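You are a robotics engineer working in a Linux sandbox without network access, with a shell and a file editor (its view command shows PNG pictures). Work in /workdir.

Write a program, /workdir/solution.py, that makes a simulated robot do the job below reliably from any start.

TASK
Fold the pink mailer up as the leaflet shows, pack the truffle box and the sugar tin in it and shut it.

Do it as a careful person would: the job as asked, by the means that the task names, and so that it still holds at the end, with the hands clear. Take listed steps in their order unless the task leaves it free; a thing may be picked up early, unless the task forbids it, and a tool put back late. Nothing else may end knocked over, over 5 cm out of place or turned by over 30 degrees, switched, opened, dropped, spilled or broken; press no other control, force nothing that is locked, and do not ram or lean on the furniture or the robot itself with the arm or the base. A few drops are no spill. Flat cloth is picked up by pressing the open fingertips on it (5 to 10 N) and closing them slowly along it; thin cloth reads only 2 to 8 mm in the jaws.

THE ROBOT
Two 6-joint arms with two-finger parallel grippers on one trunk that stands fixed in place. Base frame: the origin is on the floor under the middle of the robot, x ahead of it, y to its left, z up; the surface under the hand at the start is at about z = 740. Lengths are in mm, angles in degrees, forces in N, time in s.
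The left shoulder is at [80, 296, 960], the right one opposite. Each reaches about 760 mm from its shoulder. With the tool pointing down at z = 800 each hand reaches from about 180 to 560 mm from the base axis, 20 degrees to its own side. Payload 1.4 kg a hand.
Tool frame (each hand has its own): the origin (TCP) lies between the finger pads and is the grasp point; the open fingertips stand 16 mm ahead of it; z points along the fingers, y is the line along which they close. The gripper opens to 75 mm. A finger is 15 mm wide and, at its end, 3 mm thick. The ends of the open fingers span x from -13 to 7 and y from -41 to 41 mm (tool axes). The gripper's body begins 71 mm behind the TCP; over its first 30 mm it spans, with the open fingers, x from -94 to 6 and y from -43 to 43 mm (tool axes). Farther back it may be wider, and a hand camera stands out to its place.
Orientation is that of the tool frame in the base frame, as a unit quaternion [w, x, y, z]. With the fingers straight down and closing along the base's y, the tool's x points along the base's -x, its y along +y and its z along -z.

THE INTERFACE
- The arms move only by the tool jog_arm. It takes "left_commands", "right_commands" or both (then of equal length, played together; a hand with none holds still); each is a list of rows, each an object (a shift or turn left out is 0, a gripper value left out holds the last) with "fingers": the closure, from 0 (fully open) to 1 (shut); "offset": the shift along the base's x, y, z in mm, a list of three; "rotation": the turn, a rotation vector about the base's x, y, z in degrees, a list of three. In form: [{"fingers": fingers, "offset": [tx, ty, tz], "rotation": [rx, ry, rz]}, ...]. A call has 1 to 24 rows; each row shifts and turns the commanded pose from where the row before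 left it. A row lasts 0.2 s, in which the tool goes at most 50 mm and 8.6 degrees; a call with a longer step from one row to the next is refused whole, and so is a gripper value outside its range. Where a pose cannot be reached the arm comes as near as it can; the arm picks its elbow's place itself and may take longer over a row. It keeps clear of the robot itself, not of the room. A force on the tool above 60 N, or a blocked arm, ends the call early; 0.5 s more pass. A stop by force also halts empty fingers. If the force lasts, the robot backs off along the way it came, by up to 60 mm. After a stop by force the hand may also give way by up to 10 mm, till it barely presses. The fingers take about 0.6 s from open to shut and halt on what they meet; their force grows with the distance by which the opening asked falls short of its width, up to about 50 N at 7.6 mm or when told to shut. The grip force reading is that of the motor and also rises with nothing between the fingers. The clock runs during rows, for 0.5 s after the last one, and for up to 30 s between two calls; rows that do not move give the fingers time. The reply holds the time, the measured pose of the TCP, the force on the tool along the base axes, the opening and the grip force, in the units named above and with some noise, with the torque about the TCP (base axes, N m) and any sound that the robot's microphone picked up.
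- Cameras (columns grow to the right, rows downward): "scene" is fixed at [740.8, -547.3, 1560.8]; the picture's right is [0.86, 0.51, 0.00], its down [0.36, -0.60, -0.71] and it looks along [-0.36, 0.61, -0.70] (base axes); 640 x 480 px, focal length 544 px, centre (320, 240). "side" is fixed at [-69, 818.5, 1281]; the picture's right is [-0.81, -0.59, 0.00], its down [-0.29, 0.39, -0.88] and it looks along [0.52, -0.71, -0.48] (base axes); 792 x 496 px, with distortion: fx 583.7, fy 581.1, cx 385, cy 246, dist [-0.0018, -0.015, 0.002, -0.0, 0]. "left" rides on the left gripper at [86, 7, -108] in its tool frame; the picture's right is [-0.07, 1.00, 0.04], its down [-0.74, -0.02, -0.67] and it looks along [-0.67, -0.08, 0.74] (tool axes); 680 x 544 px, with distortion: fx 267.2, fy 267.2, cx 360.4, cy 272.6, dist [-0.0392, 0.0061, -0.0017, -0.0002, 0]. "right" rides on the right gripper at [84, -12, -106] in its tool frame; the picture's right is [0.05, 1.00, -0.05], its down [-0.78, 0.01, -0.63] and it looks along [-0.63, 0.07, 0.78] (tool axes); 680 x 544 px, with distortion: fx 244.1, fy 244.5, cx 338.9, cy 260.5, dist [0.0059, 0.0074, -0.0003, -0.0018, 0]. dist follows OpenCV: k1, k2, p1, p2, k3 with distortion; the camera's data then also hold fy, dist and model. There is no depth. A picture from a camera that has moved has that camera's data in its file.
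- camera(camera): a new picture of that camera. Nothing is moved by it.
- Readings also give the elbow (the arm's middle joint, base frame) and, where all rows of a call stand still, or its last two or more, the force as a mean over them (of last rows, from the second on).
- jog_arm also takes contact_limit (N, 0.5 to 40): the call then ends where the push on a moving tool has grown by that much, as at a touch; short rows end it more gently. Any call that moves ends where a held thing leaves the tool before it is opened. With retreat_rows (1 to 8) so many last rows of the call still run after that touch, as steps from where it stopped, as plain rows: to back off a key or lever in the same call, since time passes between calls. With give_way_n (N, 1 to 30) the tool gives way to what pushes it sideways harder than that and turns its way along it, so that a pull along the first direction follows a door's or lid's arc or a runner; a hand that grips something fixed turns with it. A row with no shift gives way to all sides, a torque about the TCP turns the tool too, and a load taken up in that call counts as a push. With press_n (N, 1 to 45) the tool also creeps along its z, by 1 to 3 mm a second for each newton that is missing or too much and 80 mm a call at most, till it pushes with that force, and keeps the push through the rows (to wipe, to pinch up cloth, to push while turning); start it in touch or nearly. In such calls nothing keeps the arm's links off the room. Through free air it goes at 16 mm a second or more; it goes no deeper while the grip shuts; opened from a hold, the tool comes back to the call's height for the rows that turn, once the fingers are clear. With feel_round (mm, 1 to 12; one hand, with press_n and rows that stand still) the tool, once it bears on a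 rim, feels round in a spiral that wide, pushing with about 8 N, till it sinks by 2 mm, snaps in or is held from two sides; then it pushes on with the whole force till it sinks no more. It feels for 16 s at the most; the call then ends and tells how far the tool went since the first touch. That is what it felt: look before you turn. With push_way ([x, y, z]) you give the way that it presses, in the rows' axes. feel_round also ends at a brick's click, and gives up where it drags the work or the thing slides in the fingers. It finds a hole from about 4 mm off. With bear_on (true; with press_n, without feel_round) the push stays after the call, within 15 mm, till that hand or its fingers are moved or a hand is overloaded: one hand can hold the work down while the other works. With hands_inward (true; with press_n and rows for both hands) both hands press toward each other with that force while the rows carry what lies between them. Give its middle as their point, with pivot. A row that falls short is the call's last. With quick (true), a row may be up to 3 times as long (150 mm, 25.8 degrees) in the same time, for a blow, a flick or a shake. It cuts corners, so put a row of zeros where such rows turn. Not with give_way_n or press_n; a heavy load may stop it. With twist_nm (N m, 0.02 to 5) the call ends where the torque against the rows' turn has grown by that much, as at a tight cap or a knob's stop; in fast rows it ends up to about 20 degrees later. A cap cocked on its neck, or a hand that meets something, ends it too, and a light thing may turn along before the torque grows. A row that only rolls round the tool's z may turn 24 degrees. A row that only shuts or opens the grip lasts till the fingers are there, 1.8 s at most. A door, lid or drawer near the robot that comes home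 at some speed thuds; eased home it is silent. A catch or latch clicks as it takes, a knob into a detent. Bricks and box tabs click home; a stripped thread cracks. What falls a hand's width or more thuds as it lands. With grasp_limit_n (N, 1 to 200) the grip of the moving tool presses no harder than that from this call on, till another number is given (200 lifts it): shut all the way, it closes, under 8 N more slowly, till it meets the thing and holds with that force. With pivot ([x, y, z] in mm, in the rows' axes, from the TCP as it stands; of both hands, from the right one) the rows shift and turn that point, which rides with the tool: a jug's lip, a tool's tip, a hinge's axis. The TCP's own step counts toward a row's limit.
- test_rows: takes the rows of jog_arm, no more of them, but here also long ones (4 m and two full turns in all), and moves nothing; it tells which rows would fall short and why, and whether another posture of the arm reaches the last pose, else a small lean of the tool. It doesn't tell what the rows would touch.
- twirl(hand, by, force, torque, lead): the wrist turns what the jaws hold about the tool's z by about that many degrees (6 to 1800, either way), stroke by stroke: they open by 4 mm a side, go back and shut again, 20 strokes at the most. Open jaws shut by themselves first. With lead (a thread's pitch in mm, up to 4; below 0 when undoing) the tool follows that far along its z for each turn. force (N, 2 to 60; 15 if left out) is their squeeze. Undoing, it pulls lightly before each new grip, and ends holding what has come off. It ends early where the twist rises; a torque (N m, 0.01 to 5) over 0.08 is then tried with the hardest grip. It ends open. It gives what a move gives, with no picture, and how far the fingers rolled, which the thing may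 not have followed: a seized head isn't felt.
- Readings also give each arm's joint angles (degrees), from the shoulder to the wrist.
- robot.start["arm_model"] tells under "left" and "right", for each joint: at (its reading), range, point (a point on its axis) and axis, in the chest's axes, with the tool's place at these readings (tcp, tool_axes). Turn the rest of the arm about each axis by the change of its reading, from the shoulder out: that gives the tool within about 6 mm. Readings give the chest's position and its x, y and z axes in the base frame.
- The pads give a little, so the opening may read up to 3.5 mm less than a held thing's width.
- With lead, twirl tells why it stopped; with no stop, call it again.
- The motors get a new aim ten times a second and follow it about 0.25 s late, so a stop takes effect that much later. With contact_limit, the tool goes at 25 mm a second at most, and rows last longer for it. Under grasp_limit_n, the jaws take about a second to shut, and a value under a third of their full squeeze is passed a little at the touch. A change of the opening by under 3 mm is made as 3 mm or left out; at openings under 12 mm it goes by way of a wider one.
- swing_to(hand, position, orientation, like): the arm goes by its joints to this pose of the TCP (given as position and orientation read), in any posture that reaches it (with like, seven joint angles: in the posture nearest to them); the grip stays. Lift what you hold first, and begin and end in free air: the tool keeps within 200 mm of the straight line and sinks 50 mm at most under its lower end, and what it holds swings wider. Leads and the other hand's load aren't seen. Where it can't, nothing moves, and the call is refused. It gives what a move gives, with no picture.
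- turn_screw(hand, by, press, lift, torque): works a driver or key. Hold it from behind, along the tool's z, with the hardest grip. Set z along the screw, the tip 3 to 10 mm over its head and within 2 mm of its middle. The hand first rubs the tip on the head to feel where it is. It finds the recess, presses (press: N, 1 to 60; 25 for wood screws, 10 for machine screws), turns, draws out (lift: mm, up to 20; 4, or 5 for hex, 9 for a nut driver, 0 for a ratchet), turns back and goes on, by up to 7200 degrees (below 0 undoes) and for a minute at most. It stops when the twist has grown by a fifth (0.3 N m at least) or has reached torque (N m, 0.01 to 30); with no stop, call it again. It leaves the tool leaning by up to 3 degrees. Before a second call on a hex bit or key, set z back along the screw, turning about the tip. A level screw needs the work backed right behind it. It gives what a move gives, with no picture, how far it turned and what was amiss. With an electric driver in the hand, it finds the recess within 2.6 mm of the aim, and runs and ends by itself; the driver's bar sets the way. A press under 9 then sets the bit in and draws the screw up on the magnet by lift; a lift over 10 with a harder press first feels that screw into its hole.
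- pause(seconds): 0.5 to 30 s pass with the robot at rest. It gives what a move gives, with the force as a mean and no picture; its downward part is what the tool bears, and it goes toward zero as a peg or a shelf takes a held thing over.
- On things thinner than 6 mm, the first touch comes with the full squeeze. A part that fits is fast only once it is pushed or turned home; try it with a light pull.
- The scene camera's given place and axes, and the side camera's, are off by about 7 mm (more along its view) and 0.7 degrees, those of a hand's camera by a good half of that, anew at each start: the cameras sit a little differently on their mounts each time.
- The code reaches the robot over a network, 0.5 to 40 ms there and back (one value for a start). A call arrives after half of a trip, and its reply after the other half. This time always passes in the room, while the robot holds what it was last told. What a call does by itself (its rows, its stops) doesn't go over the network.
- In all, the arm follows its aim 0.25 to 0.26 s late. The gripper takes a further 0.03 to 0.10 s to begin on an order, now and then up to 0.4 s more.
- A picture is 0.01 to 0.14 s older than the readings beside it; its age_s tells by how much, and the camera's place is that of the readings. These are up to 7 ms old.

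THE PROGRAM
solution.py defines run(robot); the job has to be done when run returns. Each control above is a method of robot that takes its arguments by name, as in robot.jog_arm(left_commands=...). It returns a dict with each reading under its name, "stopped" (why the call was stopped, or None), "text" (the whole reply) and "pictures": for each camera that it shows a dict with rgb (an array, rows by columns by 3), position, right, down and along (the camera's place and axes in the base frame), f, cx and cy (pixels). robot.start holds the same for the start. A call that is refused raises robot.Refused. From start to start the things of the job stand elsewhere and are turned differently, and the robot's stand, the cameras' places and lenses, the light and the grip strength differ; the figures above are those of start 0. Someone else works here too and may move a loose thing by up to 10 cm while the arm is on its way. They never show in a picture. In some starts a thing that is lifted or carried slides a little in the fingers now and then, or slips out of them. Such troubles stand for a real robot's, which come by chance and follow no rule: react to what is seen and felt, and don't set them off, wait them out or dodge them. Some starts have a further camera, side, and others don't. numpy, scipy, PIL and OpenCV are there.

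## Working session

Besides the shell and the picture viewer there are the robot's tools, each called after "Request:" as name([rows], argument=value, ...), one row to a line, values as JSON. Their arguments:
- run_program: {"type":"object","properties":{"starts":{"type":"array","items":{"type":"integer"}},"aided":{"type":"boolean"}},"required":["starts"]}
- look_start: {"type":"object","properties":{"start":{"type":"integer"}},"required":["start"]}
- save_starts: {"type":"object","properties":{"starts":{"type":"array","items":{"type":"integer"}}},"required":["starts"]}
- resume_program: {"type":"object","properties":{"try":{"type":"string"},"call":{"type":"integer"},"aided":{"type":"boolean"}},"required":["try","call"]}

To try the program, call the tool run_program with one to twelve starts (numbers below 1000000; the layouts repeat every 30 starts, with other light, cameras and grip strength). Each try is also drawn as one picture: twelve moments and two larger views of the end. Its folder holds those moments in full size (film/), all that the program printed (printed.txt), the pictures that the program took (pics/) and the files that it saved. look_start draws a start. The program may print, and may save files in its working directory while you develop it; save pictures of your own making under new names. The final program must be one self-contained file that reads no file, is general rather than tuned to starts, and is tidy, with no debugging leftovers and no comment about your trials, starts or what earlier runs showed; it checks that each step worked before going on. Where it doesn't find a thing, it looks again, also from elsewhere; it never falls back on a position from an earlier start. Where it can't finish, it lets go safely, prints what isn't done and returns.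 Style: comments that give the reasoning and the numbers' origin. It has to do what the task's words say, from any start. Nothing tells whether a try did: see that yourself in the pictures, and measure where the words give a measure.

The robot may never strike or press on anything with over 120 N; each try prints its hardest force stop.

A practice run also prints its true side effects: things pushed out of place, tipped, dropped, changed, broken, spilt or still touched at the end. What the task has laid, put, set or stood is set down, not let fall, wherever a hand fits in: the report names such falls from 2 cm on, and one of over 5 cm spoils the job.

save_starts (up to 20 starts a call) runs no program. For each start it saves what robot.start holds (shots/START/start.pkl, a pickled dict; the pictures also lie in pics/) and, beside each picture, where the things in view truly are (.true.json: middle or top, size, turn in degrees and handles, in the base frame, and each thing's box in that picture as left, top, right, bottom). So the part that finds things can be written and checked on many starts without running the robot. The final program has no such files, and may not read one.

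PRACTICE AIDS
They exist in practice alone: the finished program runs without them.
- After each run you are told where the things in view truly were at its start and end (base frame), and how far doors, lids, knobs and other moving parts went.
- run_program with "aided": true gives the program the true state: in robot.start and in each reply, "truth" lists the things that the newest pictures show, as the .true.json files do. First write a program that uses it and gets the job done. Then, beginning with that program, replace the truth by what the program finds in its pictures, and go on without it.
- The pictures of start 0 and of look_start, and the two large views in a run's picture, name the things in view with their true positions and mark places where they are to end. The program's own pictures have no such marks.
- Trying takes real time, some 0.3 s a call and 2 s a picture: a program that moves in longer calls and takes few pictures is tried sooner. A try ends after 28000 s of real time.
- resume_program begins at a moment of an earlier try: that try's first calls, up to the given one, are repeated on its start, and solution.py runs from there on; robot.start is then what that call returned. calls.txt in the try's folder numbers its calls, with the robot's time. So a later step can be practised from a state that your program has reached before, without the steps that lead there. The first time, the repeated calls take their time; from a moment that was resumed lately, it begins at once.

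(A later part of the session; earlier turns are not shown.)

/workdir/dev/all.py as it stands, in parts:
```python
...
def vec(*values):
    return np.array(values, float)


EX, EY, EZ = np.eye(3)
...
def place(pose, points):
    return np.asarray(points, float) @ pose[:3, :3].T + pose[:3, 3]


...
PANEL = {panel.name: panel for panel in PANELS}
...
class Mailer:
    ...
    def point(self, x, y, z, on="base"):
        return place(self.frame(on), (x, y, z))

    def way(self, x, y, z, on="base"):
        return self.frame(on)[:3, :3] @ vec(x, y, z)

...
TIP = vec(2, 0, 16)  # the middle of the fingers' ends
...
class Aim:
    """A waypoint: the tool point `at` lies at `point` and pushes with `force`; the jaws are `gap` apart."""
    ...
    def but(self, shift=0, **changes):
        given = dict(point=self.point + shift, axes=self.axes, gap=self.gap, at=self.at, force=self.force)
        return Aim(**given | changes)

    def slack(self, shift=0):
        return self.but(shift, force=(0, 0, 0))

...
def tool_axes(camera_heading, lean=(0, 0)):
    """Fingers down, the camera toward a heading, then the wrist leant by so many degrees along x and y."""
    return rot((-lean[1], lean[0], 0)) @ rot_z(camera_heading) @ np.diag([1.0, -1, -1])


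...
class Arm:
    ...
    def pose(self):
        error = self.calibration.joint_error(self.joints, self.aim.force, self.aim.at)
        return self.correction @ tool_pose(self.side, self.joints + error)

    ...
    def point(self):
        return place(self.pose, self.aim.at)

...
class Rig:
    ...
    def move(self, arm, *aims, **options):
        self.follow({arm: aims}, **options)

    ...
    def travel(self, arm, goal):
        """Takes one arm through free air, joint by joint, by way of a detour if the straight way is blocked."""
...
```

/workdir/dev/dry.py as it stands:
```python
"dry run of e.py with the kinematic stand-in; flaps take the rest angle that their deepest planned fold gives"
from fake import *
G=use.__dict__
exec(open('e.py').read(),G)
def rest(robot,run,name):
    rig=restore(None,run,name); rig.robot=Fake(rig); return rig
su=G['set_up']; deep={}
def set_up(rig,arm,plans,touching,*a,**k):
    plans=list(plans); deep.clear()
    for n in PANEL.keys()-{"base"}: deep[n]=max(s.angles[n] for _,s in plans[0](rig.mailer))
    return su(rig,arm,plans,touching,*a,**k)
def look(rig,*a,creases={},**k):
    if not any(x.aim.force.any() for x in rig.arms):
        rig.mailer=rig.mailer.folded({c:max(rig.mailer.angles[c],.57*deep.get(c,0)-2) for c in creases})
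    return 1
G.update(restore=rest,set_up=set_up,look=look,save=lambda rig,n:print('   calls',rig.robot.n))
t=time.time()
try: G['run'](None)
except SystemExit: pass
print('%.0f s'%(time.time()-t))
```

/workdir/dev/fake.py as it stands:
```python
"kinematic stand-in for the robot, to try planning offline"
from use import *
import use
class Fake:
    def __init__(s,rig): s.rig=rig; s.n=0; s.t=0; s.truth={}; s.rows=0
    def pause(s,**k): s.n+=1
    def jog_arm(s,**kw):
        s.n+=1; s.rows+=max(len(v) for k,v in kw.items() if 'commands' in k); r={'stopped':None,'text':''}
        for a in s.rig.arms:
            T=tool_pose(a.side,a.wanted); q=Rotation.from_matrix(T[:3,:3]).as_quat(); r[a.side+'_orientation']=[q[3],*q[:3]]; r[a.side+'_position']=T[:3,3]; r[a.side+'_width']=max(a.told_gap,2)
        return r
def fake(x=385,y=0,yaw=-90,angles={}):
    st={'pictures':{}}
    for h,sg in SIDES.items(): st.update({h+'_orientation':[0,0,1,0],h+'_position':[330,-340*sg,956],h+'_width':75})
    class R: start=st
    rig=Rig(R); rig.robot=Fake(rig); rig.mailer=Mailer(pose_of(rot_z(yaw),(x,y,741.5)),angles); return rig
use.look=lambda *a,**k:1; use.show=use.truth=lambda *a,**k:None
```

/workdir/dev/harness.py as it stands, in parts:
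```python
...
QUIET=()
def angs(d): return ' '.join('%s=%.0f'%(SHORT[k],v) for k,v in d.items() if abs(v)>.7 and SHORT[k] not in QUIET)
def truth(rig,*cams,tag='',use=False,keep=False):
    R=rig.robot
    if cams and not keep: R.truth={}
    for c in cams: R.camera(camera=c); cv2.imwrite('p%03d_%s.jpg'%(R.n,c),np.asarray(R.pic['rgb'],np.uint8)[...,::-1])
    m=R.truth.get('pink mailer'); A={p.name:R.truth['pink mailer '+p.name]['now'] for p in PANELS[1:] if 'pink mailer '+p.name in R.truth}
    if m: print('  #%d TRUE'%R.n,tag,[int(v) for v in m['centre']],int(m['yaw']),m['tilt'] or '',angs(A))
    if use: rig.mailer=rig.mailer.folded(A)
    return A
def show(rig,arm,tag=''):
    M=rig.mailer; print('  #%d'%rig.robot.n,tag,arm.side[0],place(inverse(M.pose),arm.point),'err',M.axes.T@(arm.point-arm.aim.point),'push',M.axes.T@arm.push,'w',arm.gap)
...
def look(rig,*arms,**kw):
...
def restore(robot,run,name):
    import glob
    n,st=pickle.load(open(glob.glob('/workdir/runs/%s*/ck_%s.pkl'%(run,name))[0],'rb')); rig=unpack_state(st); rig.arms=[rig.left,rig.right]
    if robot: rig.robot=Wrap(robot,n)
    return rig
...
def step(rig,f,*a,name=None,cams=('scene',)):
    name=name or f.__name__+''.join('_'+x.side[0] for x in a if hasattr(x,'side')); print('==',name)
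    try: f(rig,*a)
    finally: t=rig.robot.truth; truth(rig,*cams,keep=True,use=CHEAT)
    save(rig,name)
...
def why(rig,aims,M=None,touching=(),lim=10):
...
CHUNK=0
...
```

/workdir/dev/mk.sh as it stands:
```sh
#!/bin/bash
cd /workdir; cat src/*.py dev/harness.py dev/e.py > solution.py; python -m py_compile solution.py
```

```bash
cd /workdir/dev; sed -i "s/def angs(d): return ' '.join('%s=%.0f'%(SHORT\[k\],v)/FMT='%s=%.0f'\ndef angs(d): return ' '.join(FMT%(SHORT[k],v)/" harness.py; cat > e.py <<'E'
CHEAT=True; VERBOSE=False; FMT='%s=%.1f'
QUIET='lfe lbe rfe rbe'.split()
def main(robot):
    global CHUNK
    rig=restore(robot,'055_start21','roll_side_r'); L,R=rig.arms; arm=R; M=rig.mailer
    def rep(): show(rig,R); truth(rig,'right'); print(rig.clicks or '',end='')
    b=R.aim; b=Aim(place(R.pose,TIP),R.pose[:3,:3],0)
    rig.move(R,b,rest=2)
    b=b.but(gap=44); rig.move(R,b,rest=2); rig.move(R,b.but(10*EZ),b.but(70*EZ-30*b.axes[:,2])); truth(rig,'right',use=True)
    rig.robot.pause(seconds=30); truth(rig,'right')
    step(rig,plumb_front_wall,R); M=rig.mailer
    a=Aim(M.point(88,0,71),M.axes@tool_axes(-40,(8,-25)),0,(4,0,16))
    print(why(rig,{R:a,L:L.aim},touching=list(PANEL)))
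    rig.travel(R,a.but(25*EZ)); look(rig,R)
    a=a.but(point=rig.mailer.point(88,0,71))
    rig.move(R,a.but(25*EZ),a,speed=10)
    for f in (5,10,15,20,26):
        rig.move(R,a.but(force=-f*EZ)); rep()
    rig.move(R,a,a.but(25*EZ)); rep()
E
python dry.py; ./mk.sh
```

```text
== plumb_front_wall_r
   {'side': 'right', 'lean': 22} [-87.3  14.5] [ 0.  6. -8.]
   calls 7
-10 l lbe f(-21,-10)
1 s
```

Request:
resume_program(try="055_start21", call=213, aided=true)

```text
start 21: the program ran to its end; ended at 458 s after 27 calls; force stops 0; side effects: gift left back ear is still touched; picture: runs/061_start21/film.png
truly, at the start (base frame, mm): pink mailer middle [382.0, 38.0, 747.0], turned -86.0 degrees; truffle box middle [544.0, 301.0, 755.0], turned 23.0 degrees; pink mailer inside top [386.0, 38.0, 748.0], turned -86.0 degrees; sugar tin middle [346.0, -356.0, 754.0], turned 160.0 degrees; pink mailer right front ear middle [300.0, -85.0, 747.0], turned to -0.0 degrees (shut 90.0, open 0.0); pink mailer right wall top middle [394.0, -126.0, 746.0], turned to 0.0 degrees (shut 90.0, open 0.0); pink mailer right outer wall middle [392.0, -89.0, 747.0], turned to -0.0 degrees (shut 90.0, open 0.0); pink mailer right inner wall middle [397.0, -162.0, 746.0], turned to 0.0 degrees (shut 90.0, open 0.0); copper post middle [259.0, 445.0, 776.0], turned 49.0 degrees; copper post middle [250.0, 502.0, 776.0], turned -23.0 degrees; copper post middle [292.0, 380.0, 776.0], turned -50.0 degrees; pink mailer front wall middle [290.0, 30.0, 747.0], turned to 0.0 degrees (shut 90.0, open 0.0); copper post middle [254.0, 605.0, 776.0], turned -49.0 degrees; pink mailer right back ear middle [482.0, -71.0, 747.0], turned to -0.0 degrees (shut 90.0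, open 0.0); pink mailer back wall middle [474.0, 45.0, 747.0], turned to 0.0 degrees (shut 90.0, open 0.0); napkin holder middle [477.0, 493.0, 760.0], turned -79.0 degrees
truly, at the end (base frame, mm): pink mailer middle [382.0, 37.0, 746.0], turned -85.0 degrees; truffle box middle [544.0, 301.0, 755.0], turned 23.0 degrees; pink mailer inside top [386.0, 37.0, 748.0], turned -85.0 degrees; sugar tin middle [346.0, -356.0, 754.0], turned 160.0 degrees; pink mailer left back ear middle [407.0, 130.0, 780.0], turned to 88.8 degrees (shut 90.0, open 0.0); pink mailer right wall top middle [391.0, -53.0, 813.0], turned to 93.7 degrees (shut 90.0, open 0.0); pink mailer left outer wall middle [370.0, 163.0, 747.0], turned to 0.0 degrees (shut 90.0, open 0.0); pink mailer right lid wing middle [456.0, -64.0, 871.0], turned to 0.0 degrees (shut 90.0, open 0.0); pink mailer right inner wall middle [390.0, -49.0, 780.0], turned to 85.7 degrees (shut 90.0, open 0.0); pink mailer left wall top middle [367.0, 200.0, 747.0], turned to 0.0 degrees (shut 90.0, open 0.0); pink mailer right outer wall middle [391.0, -56.0, 780.0], turned to 89.6 degrees (shut 90.0, open 0.0); pink mailer right front ear middle [357.0, -56.0, 779.0], turned to 89.5 degrees (shut 90.0, open 0.0); pink mailer left front ear middle [294.0, 138.0, 778.0], turned to -42.1 degrees (shut 90.0, open 0.0); pink mailer right back ear middle [424.0, -50.0, 780.0], turned to 89.6 degrees (shut 90.0, open 0.0); pink mailer back wall middle [442.0, 43.0, 780.0], turned to 87.8 degrees (shut 90.0, open 0.0); pink mailer lid middle [446.0, 43.0, 871.0], turned to -0.1 degrees (shut 90.0, open 0.0)
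truly, parts that move: pink mailer right front ear turns from 90 (shut) to 0 (open) degrees: -0 at the start, -0 to 90 on the way, 89.5 at the end; pink mailer right wall top turns from 90 (shut) to 0 (open) degrees: 0 at the start, 0 to 94.7 on the way, 93.7 at the end; pink mailer right outer wall turns from 90 (shut) to 0 (open) degrees: -0 at the start, -0 to 90.4 on the way, 89.6 at the end; pink mailer right inner wall turns from 90 (shut) to 0 (open) degrees: 0 at the start, 0 to 107.9 on the way, 85.7 at the end; pink mailer front wall turns from 90 (shut) to 0 (open) degrees: 0 at the start, 0 to 91.8 on the way, 87.7 at the end; pink mailer right back ear turns from 90 (shut) to 0 (open) degrees: -0 at the start, -0 to 101.1 on the way, 89.6 at the end; pink mailer back wall turns from 90 (shut) to 0 (open) degrees: 0 at the start, 0 to 87.9 on the way, 87.8 at the end; pink mailer left back ear turns from 90 (shut) to 0 (open) degrees: 89.6 at the start, 88.8 to 89.6 on the way, 88.8 at the end
  #217 TRUE  [382, 37, 746] -85  bw=87.4 row=89.8 rwt=72.2 riw=106.9
  #219 TRUE  [382, 37, 746] -85  bw=87.5 row=89.8 rwt=72.2 riw=106.9
== plumb_front_wall_r
   {'side': 'right', 'lean': 22} [-87.3  14.5] [ 0.  6. -8.]
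  #222  r [ 55.7 -61.1  53.7] err [ 0.7 -0.2 -1.2] push [ 0.1 -0.   0.4] w 2.5
  #223 TRUE  [382, 37, 746] -85  fw=87.7 bw=87.6 row=89.8 rwt=72.1 riw=107.0
  #225 TRUE  [382, 37, 746] -85  fw=87.7 bw=87.6 row=89.8 rwt=72.1 riw=107.0
CK plumb_front_wall_r call 225 t 447
-9 l lbe f(-21,-10)
  #229  r [86.7  0.6 72.5] err [-1.3  0.6  1.5] push [-0.1  0.2 -5.9] w 0.0
  #230 TRUE  [382, 37, 746] -85  bw=87.6 row=89.8 rwt=74.7 riw=104.5
  #231 heard: click, click
  #231  r [87.3  2.2 72. ] err [-0.7  2.2  1. ] push [ 0.1 -0.3 -9.7] w 0.0
  #232 TRUE  [382, 37, 746] -85  bw=87.6 row=89.7 rwt=81.1 riw=98.2
2  #233  r [87.1  3.6 73.4] err [-0.9  3.6  2.4] push [ -0.1  -0.2 -15.2] w 0.0
  #234 TRUE  [382, 37, 746] -85  bw=87.6 row=89.7 rwt=81.1 riw=98.2
2  #235  r [86.7  2.4 71.2] err [-1.3  2.4  0.2] push [  0.1  -0.5 -19.3] w 0.0
  #236 TRUE  [382, 37, 746] -85  bw=87.6 row=89.8 rwt=94.7 riw=85.6
2  #237  r [88.1  2.5 69.6] err [ 0.1  2.5 -1.4] push [ -0.   -0.7 -24.8] w 0.0
  #238 TRUE  [382, 37, 747] -85  bw=87.7 row=89.8 rwt=94.7 riw=85.6
2  #239  r [88.   1.2 97.7] err [-0.   1.2  1.7] push [-0.3  0.3 -1. ] w 0.0
  #240 TRUE  [382, 37, 746] -85  bw=87.8 row=89.6 rwt=93.7 riw=85.7
2
```

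```bash
cd /workdir/dev
cat > e.py <<'E'
CHEAT=True; VERBOSE=False; FMT='%s=%.1f'
QUIET='lfe lbe rfe rbe'.split()
def main(robot):
    global CHUNK
    rig=restore(robot,'059_start21','roll_side_r'); L,R=rig.arms; arm=R; M=rig.mailer
    def rep(): show(rig,R); truth(rig,'right'); print(rig.clicks or '',end='')
    PALM=vec(6,0,-64)
    b=Aim(place(R.pose,PALM),M.axes@tool_axes(-90,(0,-40)),R.told_gap,PALM,-6*EZ)
    rig.move(R,b); b=b.but(gap=0)
    rig.move(R,b,rest=5,grasp_limit_n=5); rep()
    for f,x in ((10,0),(15,0),(20,-1),(25,-2)):
        rig.move(R,b.but(force=M.way(x,0,-f))); rep()
    rig.move(R,b); rig.move(R,b.slack().but(gap=60),rest=4); rep()
    rig.move(L,L.aim.slack()); rig.move(L,L.aim.but(gap=30),rest=3); rep()
E
python dry.py; ./mk.sh
```

```text
0 s
```

Request:
resume_program(try="059_start21", call=224, aided=true)

```text
start 21: the program ran to its end; ended at 438 s after 17 calls; force stops 0; side effects: the hand isn't clear of gift; picture: runs/062_start21/film.png
truly, at the start (base frame, mm): pink mailer middle [382.0, 38.0, 747.0], turned -86.0 degrees; truffle box middle [544.0, 301.0, 755.0], turned 23.0 degrees; pink mailer inside top [386.0, 38.0, 748.0], turned -86.0 degrees; sugar tin middle [346.0, -356.0, 754.0], turned 160.0 degrees; pink mailer right front ear middle [300.0, -85.0, 747.0], turned to -0.0 degrees (shut 90.0, open 0.0); pink mailer right wall top middle [394.0, -126.0, 746.0], turned to 0.0 degrees (shut 90.0, open 0.0); pink mailer right outer wall middle [392.0, -89.0, 747.0], turned to -0.0 degrees (shut 90.0, open 0.0); pink mailer right inner wall middle [397.0, -162.0, 746.0], turned to 0.0 degrees (shut 90.0, open 0.0); copper post middle [259.0, 445.0, 776.0], turned 49.0 degrees;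 copper post middle [250.0, 502.0, 776.0], turned -23.0 degrees; copper post middle [292.0, 380.0, 776.0], turned -50.0 degrees; pink mailer front wall middle [290.0, 30.0, 747.0], turned to 0.0 degrees (shut 90.0, open 0.0); copper post middle [254.0, 605.0, 776.0], turned -49.0 degrees; pink mailer right back ear middle [482.0, -71.0, 747.0], turned to -0.0 degrees (shut 90.0, open 0.0); pink mailer back wall middle [474.0, 45.0, 747.0], turned to 0.0 degrees (shut 90.0, open 0.0); napkin holder middle [477.0, 493.0, 760.0], turned -79.0 degrees
truly, at the end (base frame, mm): pink mailer middle [383.0, 36.0, 747.0], turned -86.0 degrees; truffle box middle [544.0, 301.0, 755.0], turned 23.0 degrees; pink mailer inside top [387.0, 36.0, 748.0], turned -86.0 degrees; sugar tin middle [346.0, -356.0, 754.0], turned 160.0 degrees; pink mailer right outer wall middle [390.0, -58.0, 780.0], turned to 89.6 degrees (shut 90.0, open 0.0); pink mailer right inner wall middle [390.0, -51.0, 782.0], turned to 99.0 degrees (shut 90.0, open 0.0); pink mailer left back ear middle [411.0, 128.0, 780.0], turned to 90.2 degrees (shut 90.0, open 0.0); pink mailer right front ear middle [356.0, -57.0, 779.0], turned to 89.5 degrees (shut 90.0, open 0.0); pink mailer right wall top middle [390.0, -54.0, 814.0], turned to 80.3 degrees (shut 90.0, open 0.0); pink mailer left outer wall middle [374.0, 162.0, 746.0], turned to -0.0 degrees (shut 90.0, open 0.0); pink mailer left wall top middle [372.0, 199.0, 747.0], turned to 0.0 degrees (shut 90.0, open 0.0); pink mailer left front ear middle [298.0, 139.0, 778.0], turned to -42.1 degrees (shut 90.0, open 0.0); pink mailer back wall middle [444.0, 40.0, 780.0], turned to 88.0 degrees (shut 90.0, open 0.0); pink mailer front wall middle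 [324.0, 31.0, 780.0], turned to 88.2 degrees (shut 90.0, open 0.0); pink mailer left lid wing middle [439.0, 147.0, 871.0], turned to 0.4 degrees (shut 90.0, open 0.0); pink mailer left inner wall middle [369.0, 235.0, 747.0], turned to -0.0 degrees (shut 90.0, open 0.0)
truly, parts that move: pink mailer right front ear turns from 90 (shut) to 0 (open) degrees: -0 at the start, -0 to 90 on the way, 89.5 at the end; pink mailer right wall top turns from 90 (shut) to 0 (open) degrees: 0 at the start, 0 to 80.7 on the way, 80.3 at the end; pink mailer right outer wall turns from 90 (shut) to 0 (open) degrees: -0 at the start, -0 to 90.4 on the way, 89.6 at the end; pink mailer right inner wall turns from 90 (shut) to 0 (open) degrees: 0 at the start, 0 to 109.9 on the way, 99 at the end; pink mailer front wall turns from 90 (shut) to 0 (open) degrees: 0 at the start, 0 to 88.2 on the way, 88.2 at the end; pink mailer right back ear turns from 90 (shut) to 0 (open) degrees: -0 at the start, -0 to -0 on the way, -0 at the end; pink mailer back wall turns from 90 (shut) to 0 (open) degrees: 0 at the start, 0 to 88 on the way, 88 at the end; pink mailer left back ear turns from 90 (shut) to 0 (open) degrees: 89.1 at the start, 89 to 90.2 on the way, 90.2 at the end
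  #226  r [ 93.7 -49.8  72.2] err [-0.8 -2.2 -0.7] push [ 0.9  0.6 -5.7] w 9.1
  #227 TRUE  [381, 36, 746] -85  fw=88.1 bw=87.8 row=89.9 rwt=72.1 riw=108.0
  #228  r [ 93.6 -49.2  72.5] err [-0.9 -1.5 -0.5] push [  0.7   0.5 -10. ] w 9.2
  #229 TRUE  [381, 36, 746] -85  fw=88.1 bw=87.8 row=89.9 rwt=72.2 riw=107.9
  #230  r [ 93.5 -48.1  73.1] err [-1.  -0.5  0.2] push [  0.5   0.4 -15.2] w 9.4
  #231 TRUE  [381, 36, 746] -85  fw=88.1 bw=87.8 row=89.8 rwt=74.7 riw=105.5
  #232 heard: click, click
  #232  r [ 92.7 -48.3  72.7] err [-1.7 -0.6 -0.2] push [ -0.3   0.2 -19.7] w 9.4
  #233 TRUE  [381, 36, 746] -85  fw=88.1 bw=87.8 row=89.7 rwt=80.1 riw=100.2
2  #234  r [ 92.5 -48.3  72.8] err [-2.  -0.6 -0.1] push [ -1.6   0.4 -25.2] w 9.4
  #235 TRUE  [381, 36, 746] -85  fw=88.1 bw=87.8 row=89.9 rwt=80.4 riw=99.9
2  #237  r [ 92.9 -47.6  72.7] err [-1.5 -0.  -0.2] push [ 0.8 -0.6  1. ] w 59.9
  #238 TRUE  [381, 36, 747] -85  fw=88.2 bw=87.9 row=89.6 rwt=80.3 riw=99.0
2  #240  r [ 92.9 -47.6  72.7] err [-1.5 -0.  -0.2] push [ 0.8 -0.6  1. ] w 59.9
  #241 TRUE  [383, 36, 747] -86  fw=88.2 bw=88.0 row=89.6 rwt=80.3 riw=99.0
2
```

```bash
cd /workdir; ls; ls src dev; wc -l src/*.py dev/*.py
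```

```text
__pycache__
dev
pics
runs
shots
solution.py
src
start0
dev:
all.py
cal1.py
cam.py
cfit.py
dry.py
e.py
e_cal.py
e_scoop.py
ed.py
fake.py
g.py
geo.py
gv.py
harness.py
hr.py
i_flaps_old.py
k0.py
leaf.png
lib0.py
lib1.py
lk.py
m.png
mk.sh
mont.py
rect.png
rect.py
sheet0.png
sheet1.png
t.py
tab.py
top.py
use.py
vis0.py

src:
a_geometry.py
b_mailer.py
c_vision.py
d_calibration.py
e_motion.py
g_survey.py
h_strokes.py
i_flaps.py
   156 src/a_geometry.py
   128 src/b_mailer.py
   187 src/c_vision.py
    84 src/d_calibration.py
   300 src/e_motion.py
    93 src/g_survey.py
   108 src/h_strokes.py
   285 src/i_flaps.py
  1341 dev/all.py
    13 dev/cal1.py
     8 dev/cam.py
    31 dev/cfit.py
    20 dev/dry.py
    14 dev/e.py
    26 dev/e_cal.py
    28 dev/e_scoop.py
     9 dev/ed.py
    17 dev/fake.py
    13 dev/g.py
    14 dev/geo.py
    13 dev/gv.py
   123 dev/harness.py
    19 dev/hr.py
   225 dev/i_flaps_old.py
    13 dev/k0.py
   107 dev/lib0.py
    52 dev/lib1.py
     4 dev/lk.py
    13 dev/mont.py
    13 dev/rect.py
    39 dev/t.py
    15 dev/tab.py
    20 dev/top.py
    17 dev/use.py
    37 dev/vis0.py
  3585 total
```

```bash
cd /workdir; cat src/a_geometry.py src/b_mailer.py
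```

```text
"""Fold the pink mailer, pack the truffle box and the sugar tin, and shut it."""
import itertools
import math
import re
from functools import partial

import cv2
import numpy as np
from scipy.ndimage import map_coordinates
from scipy.optimize import least_squares
from scipy.spatial.distance import cdist
from scipy.spatial.transform import Rotation

# ------------------------------------------------------------------------------------------------
# Geometry.  Millimetres, degrees and newtons throughout; a pose is a 4 x 4 matrix.
# ------------------------------------------------------------------------------------------------


class Trouble(Exception):
    """A step did not work out.  The text says what was seen or felt."""


def vec(*values):
    return np.array(values, float)


EX, EY, EZ = np.eye(3)
norm = np.linalg.norm


def unit(v):
    return np.asarray(v, float) / norm(v)


def sin(angle):
    return math.sin(math.radians(angle))


def cos(angle):
    return math.cos(math.radians(angle))


def wrap(angle):
    return (angle + 180) % 360 - 180


def heading(v):
    return math.degrees(math.atan2(v[1], v[0]))


def rot_x(a):
    return vec([1, 0, 0], [0, cos(a), -sin(a)], [0, sin(a), cos(a)])


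def rot_y(a):
    return vec([cos(a), 0, sin(a)], [0, 1, 0], [-sin(a), 0, cos(a)])


def rot_z(a):
    return vec([cos(a), -sin(a), 0], [sin(a), cos(a), 0], [0, 0, 1])


def rot(rotvec):
    return cv2.Rodrigues(np.radians(np.asarray(rotvec, float)))[0]


def rotvec_of(axes):
    return Rotation.from_matrix(axes).as_rotvec(degrees=True)


def pose_of(axes, origin):
    pose = np.eye(4)
    pose[:3, :3], pose[:3, 3] = axes, origin
    return pose


def inverse(pose):
    return pose_of(pose[:3, :3].T, -pose[:3, :3].T @ pose[:3, 3])


def place(pose, points):
    return np.asarray(points, float) @ pose[:3, :3].T + pose[:3, 3]


def motion(change, about):
    """The rigid motion that turns by change[3:] about a point and shifts by change[:3]."""
    turn = rot(change[3:])
    return pose_of(turn, about - turn @ about + change[:3])


def change_between(first, second):
    return np.r_[second[:3, 3] - first[:3, 3], rotvec_of(second[:3, :3] @ first[:3, :3].T)]


def steps(first, last, size):
    """Evenly spaced values from first to last, at most `size` apart."""
    return np.linspace(first, last, int(math.ceil(np.abs(np.subtract(last, first)).max() / size)) + 1)


# ------------------------------------------------------------------------------------------------
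# The arm's chain.  Link lengths and ranges are those of robot.start["arm_model"], written with one
# sign convention for both arms; the ranges are 2 degrees short of the stops.
# ------------------------------------------------------------------------------------------------

SIDES = {"left": -1, "right": 1}
JOINT_LOW = vec(-148, -88, 2, -88, -88, -118)
JOINT_HIGH = vec(148, 118, 175, 88, 88, 118)
UPPER_ARM, FOREARM, WRIST_LINK = 264.0, vec(245, 0, 60), 74.0
TCP_FROM_WRIST = vec(166.3, 0, -44)
TOOL_IN_FLANGE = vec([0, 0, 1], [0, 1, 0], [-1, 0, 0])


def arm_root(side):
    return vec(60, -300 * SIDES[side], 960)


def link_poses(side, q):
    """Poses of upper arm, forearm, wrist link, flange and tool."""
    axes = rot_z(q[0])
    upper = pose_of(axes @ rot_y(q[1]), arm_root(side) + 20 * axes[:, 0])
    fore = upper @ pose_of(rot_y(q[2] - 90), UPPER_ARM * EZ)
    wrist = fore @ pose_of(rot_y(q[3]), FOREARM)
    flange = wrist @ pose_of(rot_z(q[4]) @ rot_x(q[5]), WRIST_LINK * EX)
    return upper, fore, wrist, flange, flange @ pose_of(TOOL_IN_FLANGE, TCP_FROM_WRIST)


def tool_pose(side, q):
    return link_poses(side, q)[-1]


def solve_joints(side, pose):
    """Joint angles for a tool pose, and the room left to the nearest limit (below 0: out of reach)."""
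    flange = pose[:3, :3] @ TOOL_IN_FLANGE.T
    wrist = pose[:3, 3] - flange @ TCP_FROM_WRIST - arm_root(side)
    swing = heading(wrist)
    local = rot_z(-swing) @ flange
    pitch = math.atan2(-local[2, 0], local[0, 0])
    out = math.hypot(wrist[0], wrist[1]) - 20 - WRIST_LINK * math.cos(pitch)
    up = wrist[2] + WRIST_LINK * math.sin(pitch)
    fore, span = math.hypot(FOREARM[0], FOREARM[2]), math.hypot(out, up)
    bend = math.acos(max(-1, min(1, (span ** 2 - UPPER_ARM ** 2 - fore ** 2) / (2 * UPPER_ARM * fore))))
    shoulder = math.atan2(out, up) - math.atan2(fore * math.sin(bend), UPPER_ARM + fore * math.cos(bend))
    elbow = bend + math.atan2(FOREARM[2], FOREARM[0])
    q = np.degrees([math.radians(swing), shoulder, elbow, pitch - shoulder - elbow + math.pi / 2,
                    math.asin(max(-1, min(1, local[1, 0]))), math.atan2(-local[1, 2], local[1, 1])])
    return q, min((q - JOINT_LOW).min(), (JOINT_HIGH - q).min(), (UPPER_ARM + fore - span) / 2)


def levers(side, q, at):
    """Torque on each joint (N m) for 1 N along each base axis at a point of the tool: 6 x 3."""
    upper, fore, wrist, flange, tool = link_poses(side, q)
    axes = vec(EZ, upper[:3, 1], upper[:3, 1], upper[:3, 1], wrist[:3, 2], flange[:3, 0])
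    pivots = vec(arm_root(side), upper[:3, 3], fore[:3, 3], wrist[:3, 3], flange[:3, 3], flange[:3, 3])
    return np.cross(axes, place(tool, at) - pivots) / 1000


# ------------------------------------------------------------------------------------------------
# The mailer.  Its frame lies in the middle of the base panel, half way through the card: x to the
# right, y toward the lid.  The outline is measured from pictures of the flat blank.
# ------------------------------------------------------------------------------------------------

HALF_CARD = 1.5
WALL_Y, LID_Y, TUCK_Y, TUCK_END = 59.0, 126.2, 240.8, 301.0
EAR_X, EAR_END, WING_X, WING_END = 90.0, 146.0, 82.0, 141.0
OUTER_X, TOP_X, INNER_X, INNER_END = 93.3, 160.2, 167.1, 233.0


class Panel:
    """A convex piece of the blank, in the flat blank's coordinates.  Its first side is its crease;
    `sides` marks each side as a cut edge (c), a fold (f) or of no use to the cameras (-)."""

    def __init__(self, name, parent, corners, sides, mirror=(1, 1)):
        self.name, self.parent, self.sides = name, parent, sides
        self.corners = np.c_[vec(*corners) * mirror, np.zeros(len(corners))]
        along = np.roll(self.corners, -1, 0) - self.corners
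        outward = np.cross(along, EZ) / norm(along, axis=1)[:, None]
        self.outward = outward * np.sign(outward[0] @ (self.corners[0] - self.corners.mean(0)))
        self.limits = (self.outward * self.corners).sum(1)
        self.axis, self.away = np.cross(EZ, self.outward[0]), -self.outward[0]
        self.length, self.crease_length = np.ptp(self.corners @ self.away), norm(along[0])

    def spot(self, radius, across):
        """The point of the outer face that lies `radius` from the crease, at `across` along it."""
        return self.away * (self.corners[0] @ self.away + radius) + np.abs(self.axis) * across - HALF_CARD * EZ

    def beyond(self, points):
        """How far points of the flat blank lie outside this panel's outline."""
        return (points @ self.outward.T - self.limits).max(-1)


def cut_panels():
    def strip(half_width, near, far):
        return [(-half_width, near), (half_width, near), (half_width, far), (-half_width, far)]

    def side_strip(near, far, near_half, far_half):
        return [(near, -near_half), (near, near_half), (far, far_half), (far, -far_half)]

    ear = [(EAR_X, 124), (EAR_X, 61.5), (143, 61.5), (EAR_END, 66), (EAR_END, 108), (121, 122)]
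    wing = [(WING_X, 234), (WING_X, 127), (100, 133), (115, 144), (130, 160.5), (WING_END, 177.5), (WING_END, 213)]
    tuck = [(-78, TUCK_Y), (78, TUCK_Y), (78, 281), (72, 295), (56, TUCK_END),
            (-56, TUCK_END), (-72, 295), (-78, 281)]
    panels = [Panel("base", None, strip(OUTER_X, -WALL_Y, WALL_Y), "ffff"),
              Panel("front wall", "base", strip(EAR_X, -WALL_Y, -125.5), "ffcf"),
              Panel("back wall", "base", strip(EAR_X, WALL_Y, LID_Y), "ffff"),
              Panel("lid", "back wall", strip(WING_X, LID_Y, TUCK_Y), "ffff"),
              Panel("tuck flap", "lid", tuck, "fc--c--c")]
    for side, sign in SIDES.items():
        panels += [
            Panel(f"{side} front ear", "front wall", ear, "fc-ccc", (sign, -1)),
            Panel(f"{side} back ear", "back wall", ear, "fc-ccc", (sign, 1)),
            Panel(f"{side} outer wall", "base", side_strip(OUTER_X, TOP_X, 60.4, 60.4), "fcfc", (sign, 1)),
            Panel(f"{side} wall top", f"{side} outer wall", side_strip(TOP_X, INNER_X, 58, 56), "f-f-", (sign, 1)),
            Panel(f"{side} inner wall", f"{side} wall top", side_strip(INNER_X, INNER_END, 56, 53), "fccc", (sign, 1)),
            Panel(f"{side} lid wing", "lid", wing, "fcccccc", (sign, 1))]
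    return panels


PANELS = cut_panels()
PANEL = {panel.name: panel for panel in PANELS}
INDEX = {panel.name: i for i, panel in enumerate(PANELS)}
# Each panel's own plane, and those through its sides (repeated up to eight).
PLANES = np.array([[(0, 0, 1, 0), *np.resize(np.c_[panel.outward, -panel.limits], (8, 4))] for panel in PANELS])


def hangs_on(name, crease):
    return name is not None and (name == crease or hangs_on(PANEL[name].parent, crease))


class Mailer:
    """Where the mailer is and how far each crease is folded."""

    def __init__(self, pose, angles=None):
        self.pose = pose
        self.angles = {panel.name: 0.0 for panel in PANELS[1:]} | (angles or {})
        self.frames = [pose]
        for panel in PANELS[1:]:
            fold = motion(np.r_[0, 0, 0, panel.axis * self.angles[panel.name]], panel.corners[0])
            self.frames.append(self.frames[INDEX[panel.parent]] @ fold)
        self.planes = PLANES @ np.linalg.inv(self.frames)
        self.axes, self.middle = pose[:3, :3], pose[:3, 3]

    def folded(self, angles):
        return Mailer(self.pose, self.angles | angles)

    def moved(self, pose):
        return Mailer(pose, self.angles)

    def frame(self, name):
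        """Takes a point of the flat blank to where it is now on that panel."""
        return self.frames[INDEX[name]]

    def point(self, x, y, z, on="base"):
        return place(self.frame(on), (x, y, z))

    def way(self, x, y, z, on="base"):
        return self.frame(on)[:3, :3] @ vec(x, y, z)

    def angle_to(self, name, point):
        """The angle at which a flap would reach this point."""
        panel = PANEL[name]
        offset = place(inverse(self.frame(panel.parent)), point) - panel.corners[0]
        return heading((offset @ panel.away, offset[2]))

    def lying(self):
        """The panels that lie flat on the table."""
        return [panel.name for panel, frame in zip(PANELS, self.frames) if frame[2, 2] > cos(3)]

    def first_hit(self, eye, rays):
        """For rays from one point: the panel that each meets first (-1: none) and at what multiple of it."""
        nearest, which = np.full(len(rays), np.inf), np.full(len(rays), -1)
        for i, (panel, frame) in enumerate(zip(PANELS, self.frames)):
            start, way = (eye - frame[:3, 3]) @ frame[:3, :3], rays @ frame[:3, :3]
            reach = (math.copysign(HALF_CARD, start[2]) - start[2]) / (way[:, 2] + 1e-12)
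            hit = (reach > 0) & (reach < nearest) & (panel.beyond(start + way * reach[:, None]) < 0.3)
            nearest[hit], which[hit] = reach[hit], i
        return which, nearest

    def distance(self, points, skip=()):
        """Distance from each point to the card, leaving out the named panels."""
        keep = [i for i, panel in enumerate(PANELS) if panel.name not in skip]
        offsets = self.planes[keep] @ np.c_[points, np.ones(len(points))].T
        return np.hypot(offsets[:, 1:].max(1, initial=0), offsets[:, 0]).min(0, initial=1e4) - HALF_CARD
```

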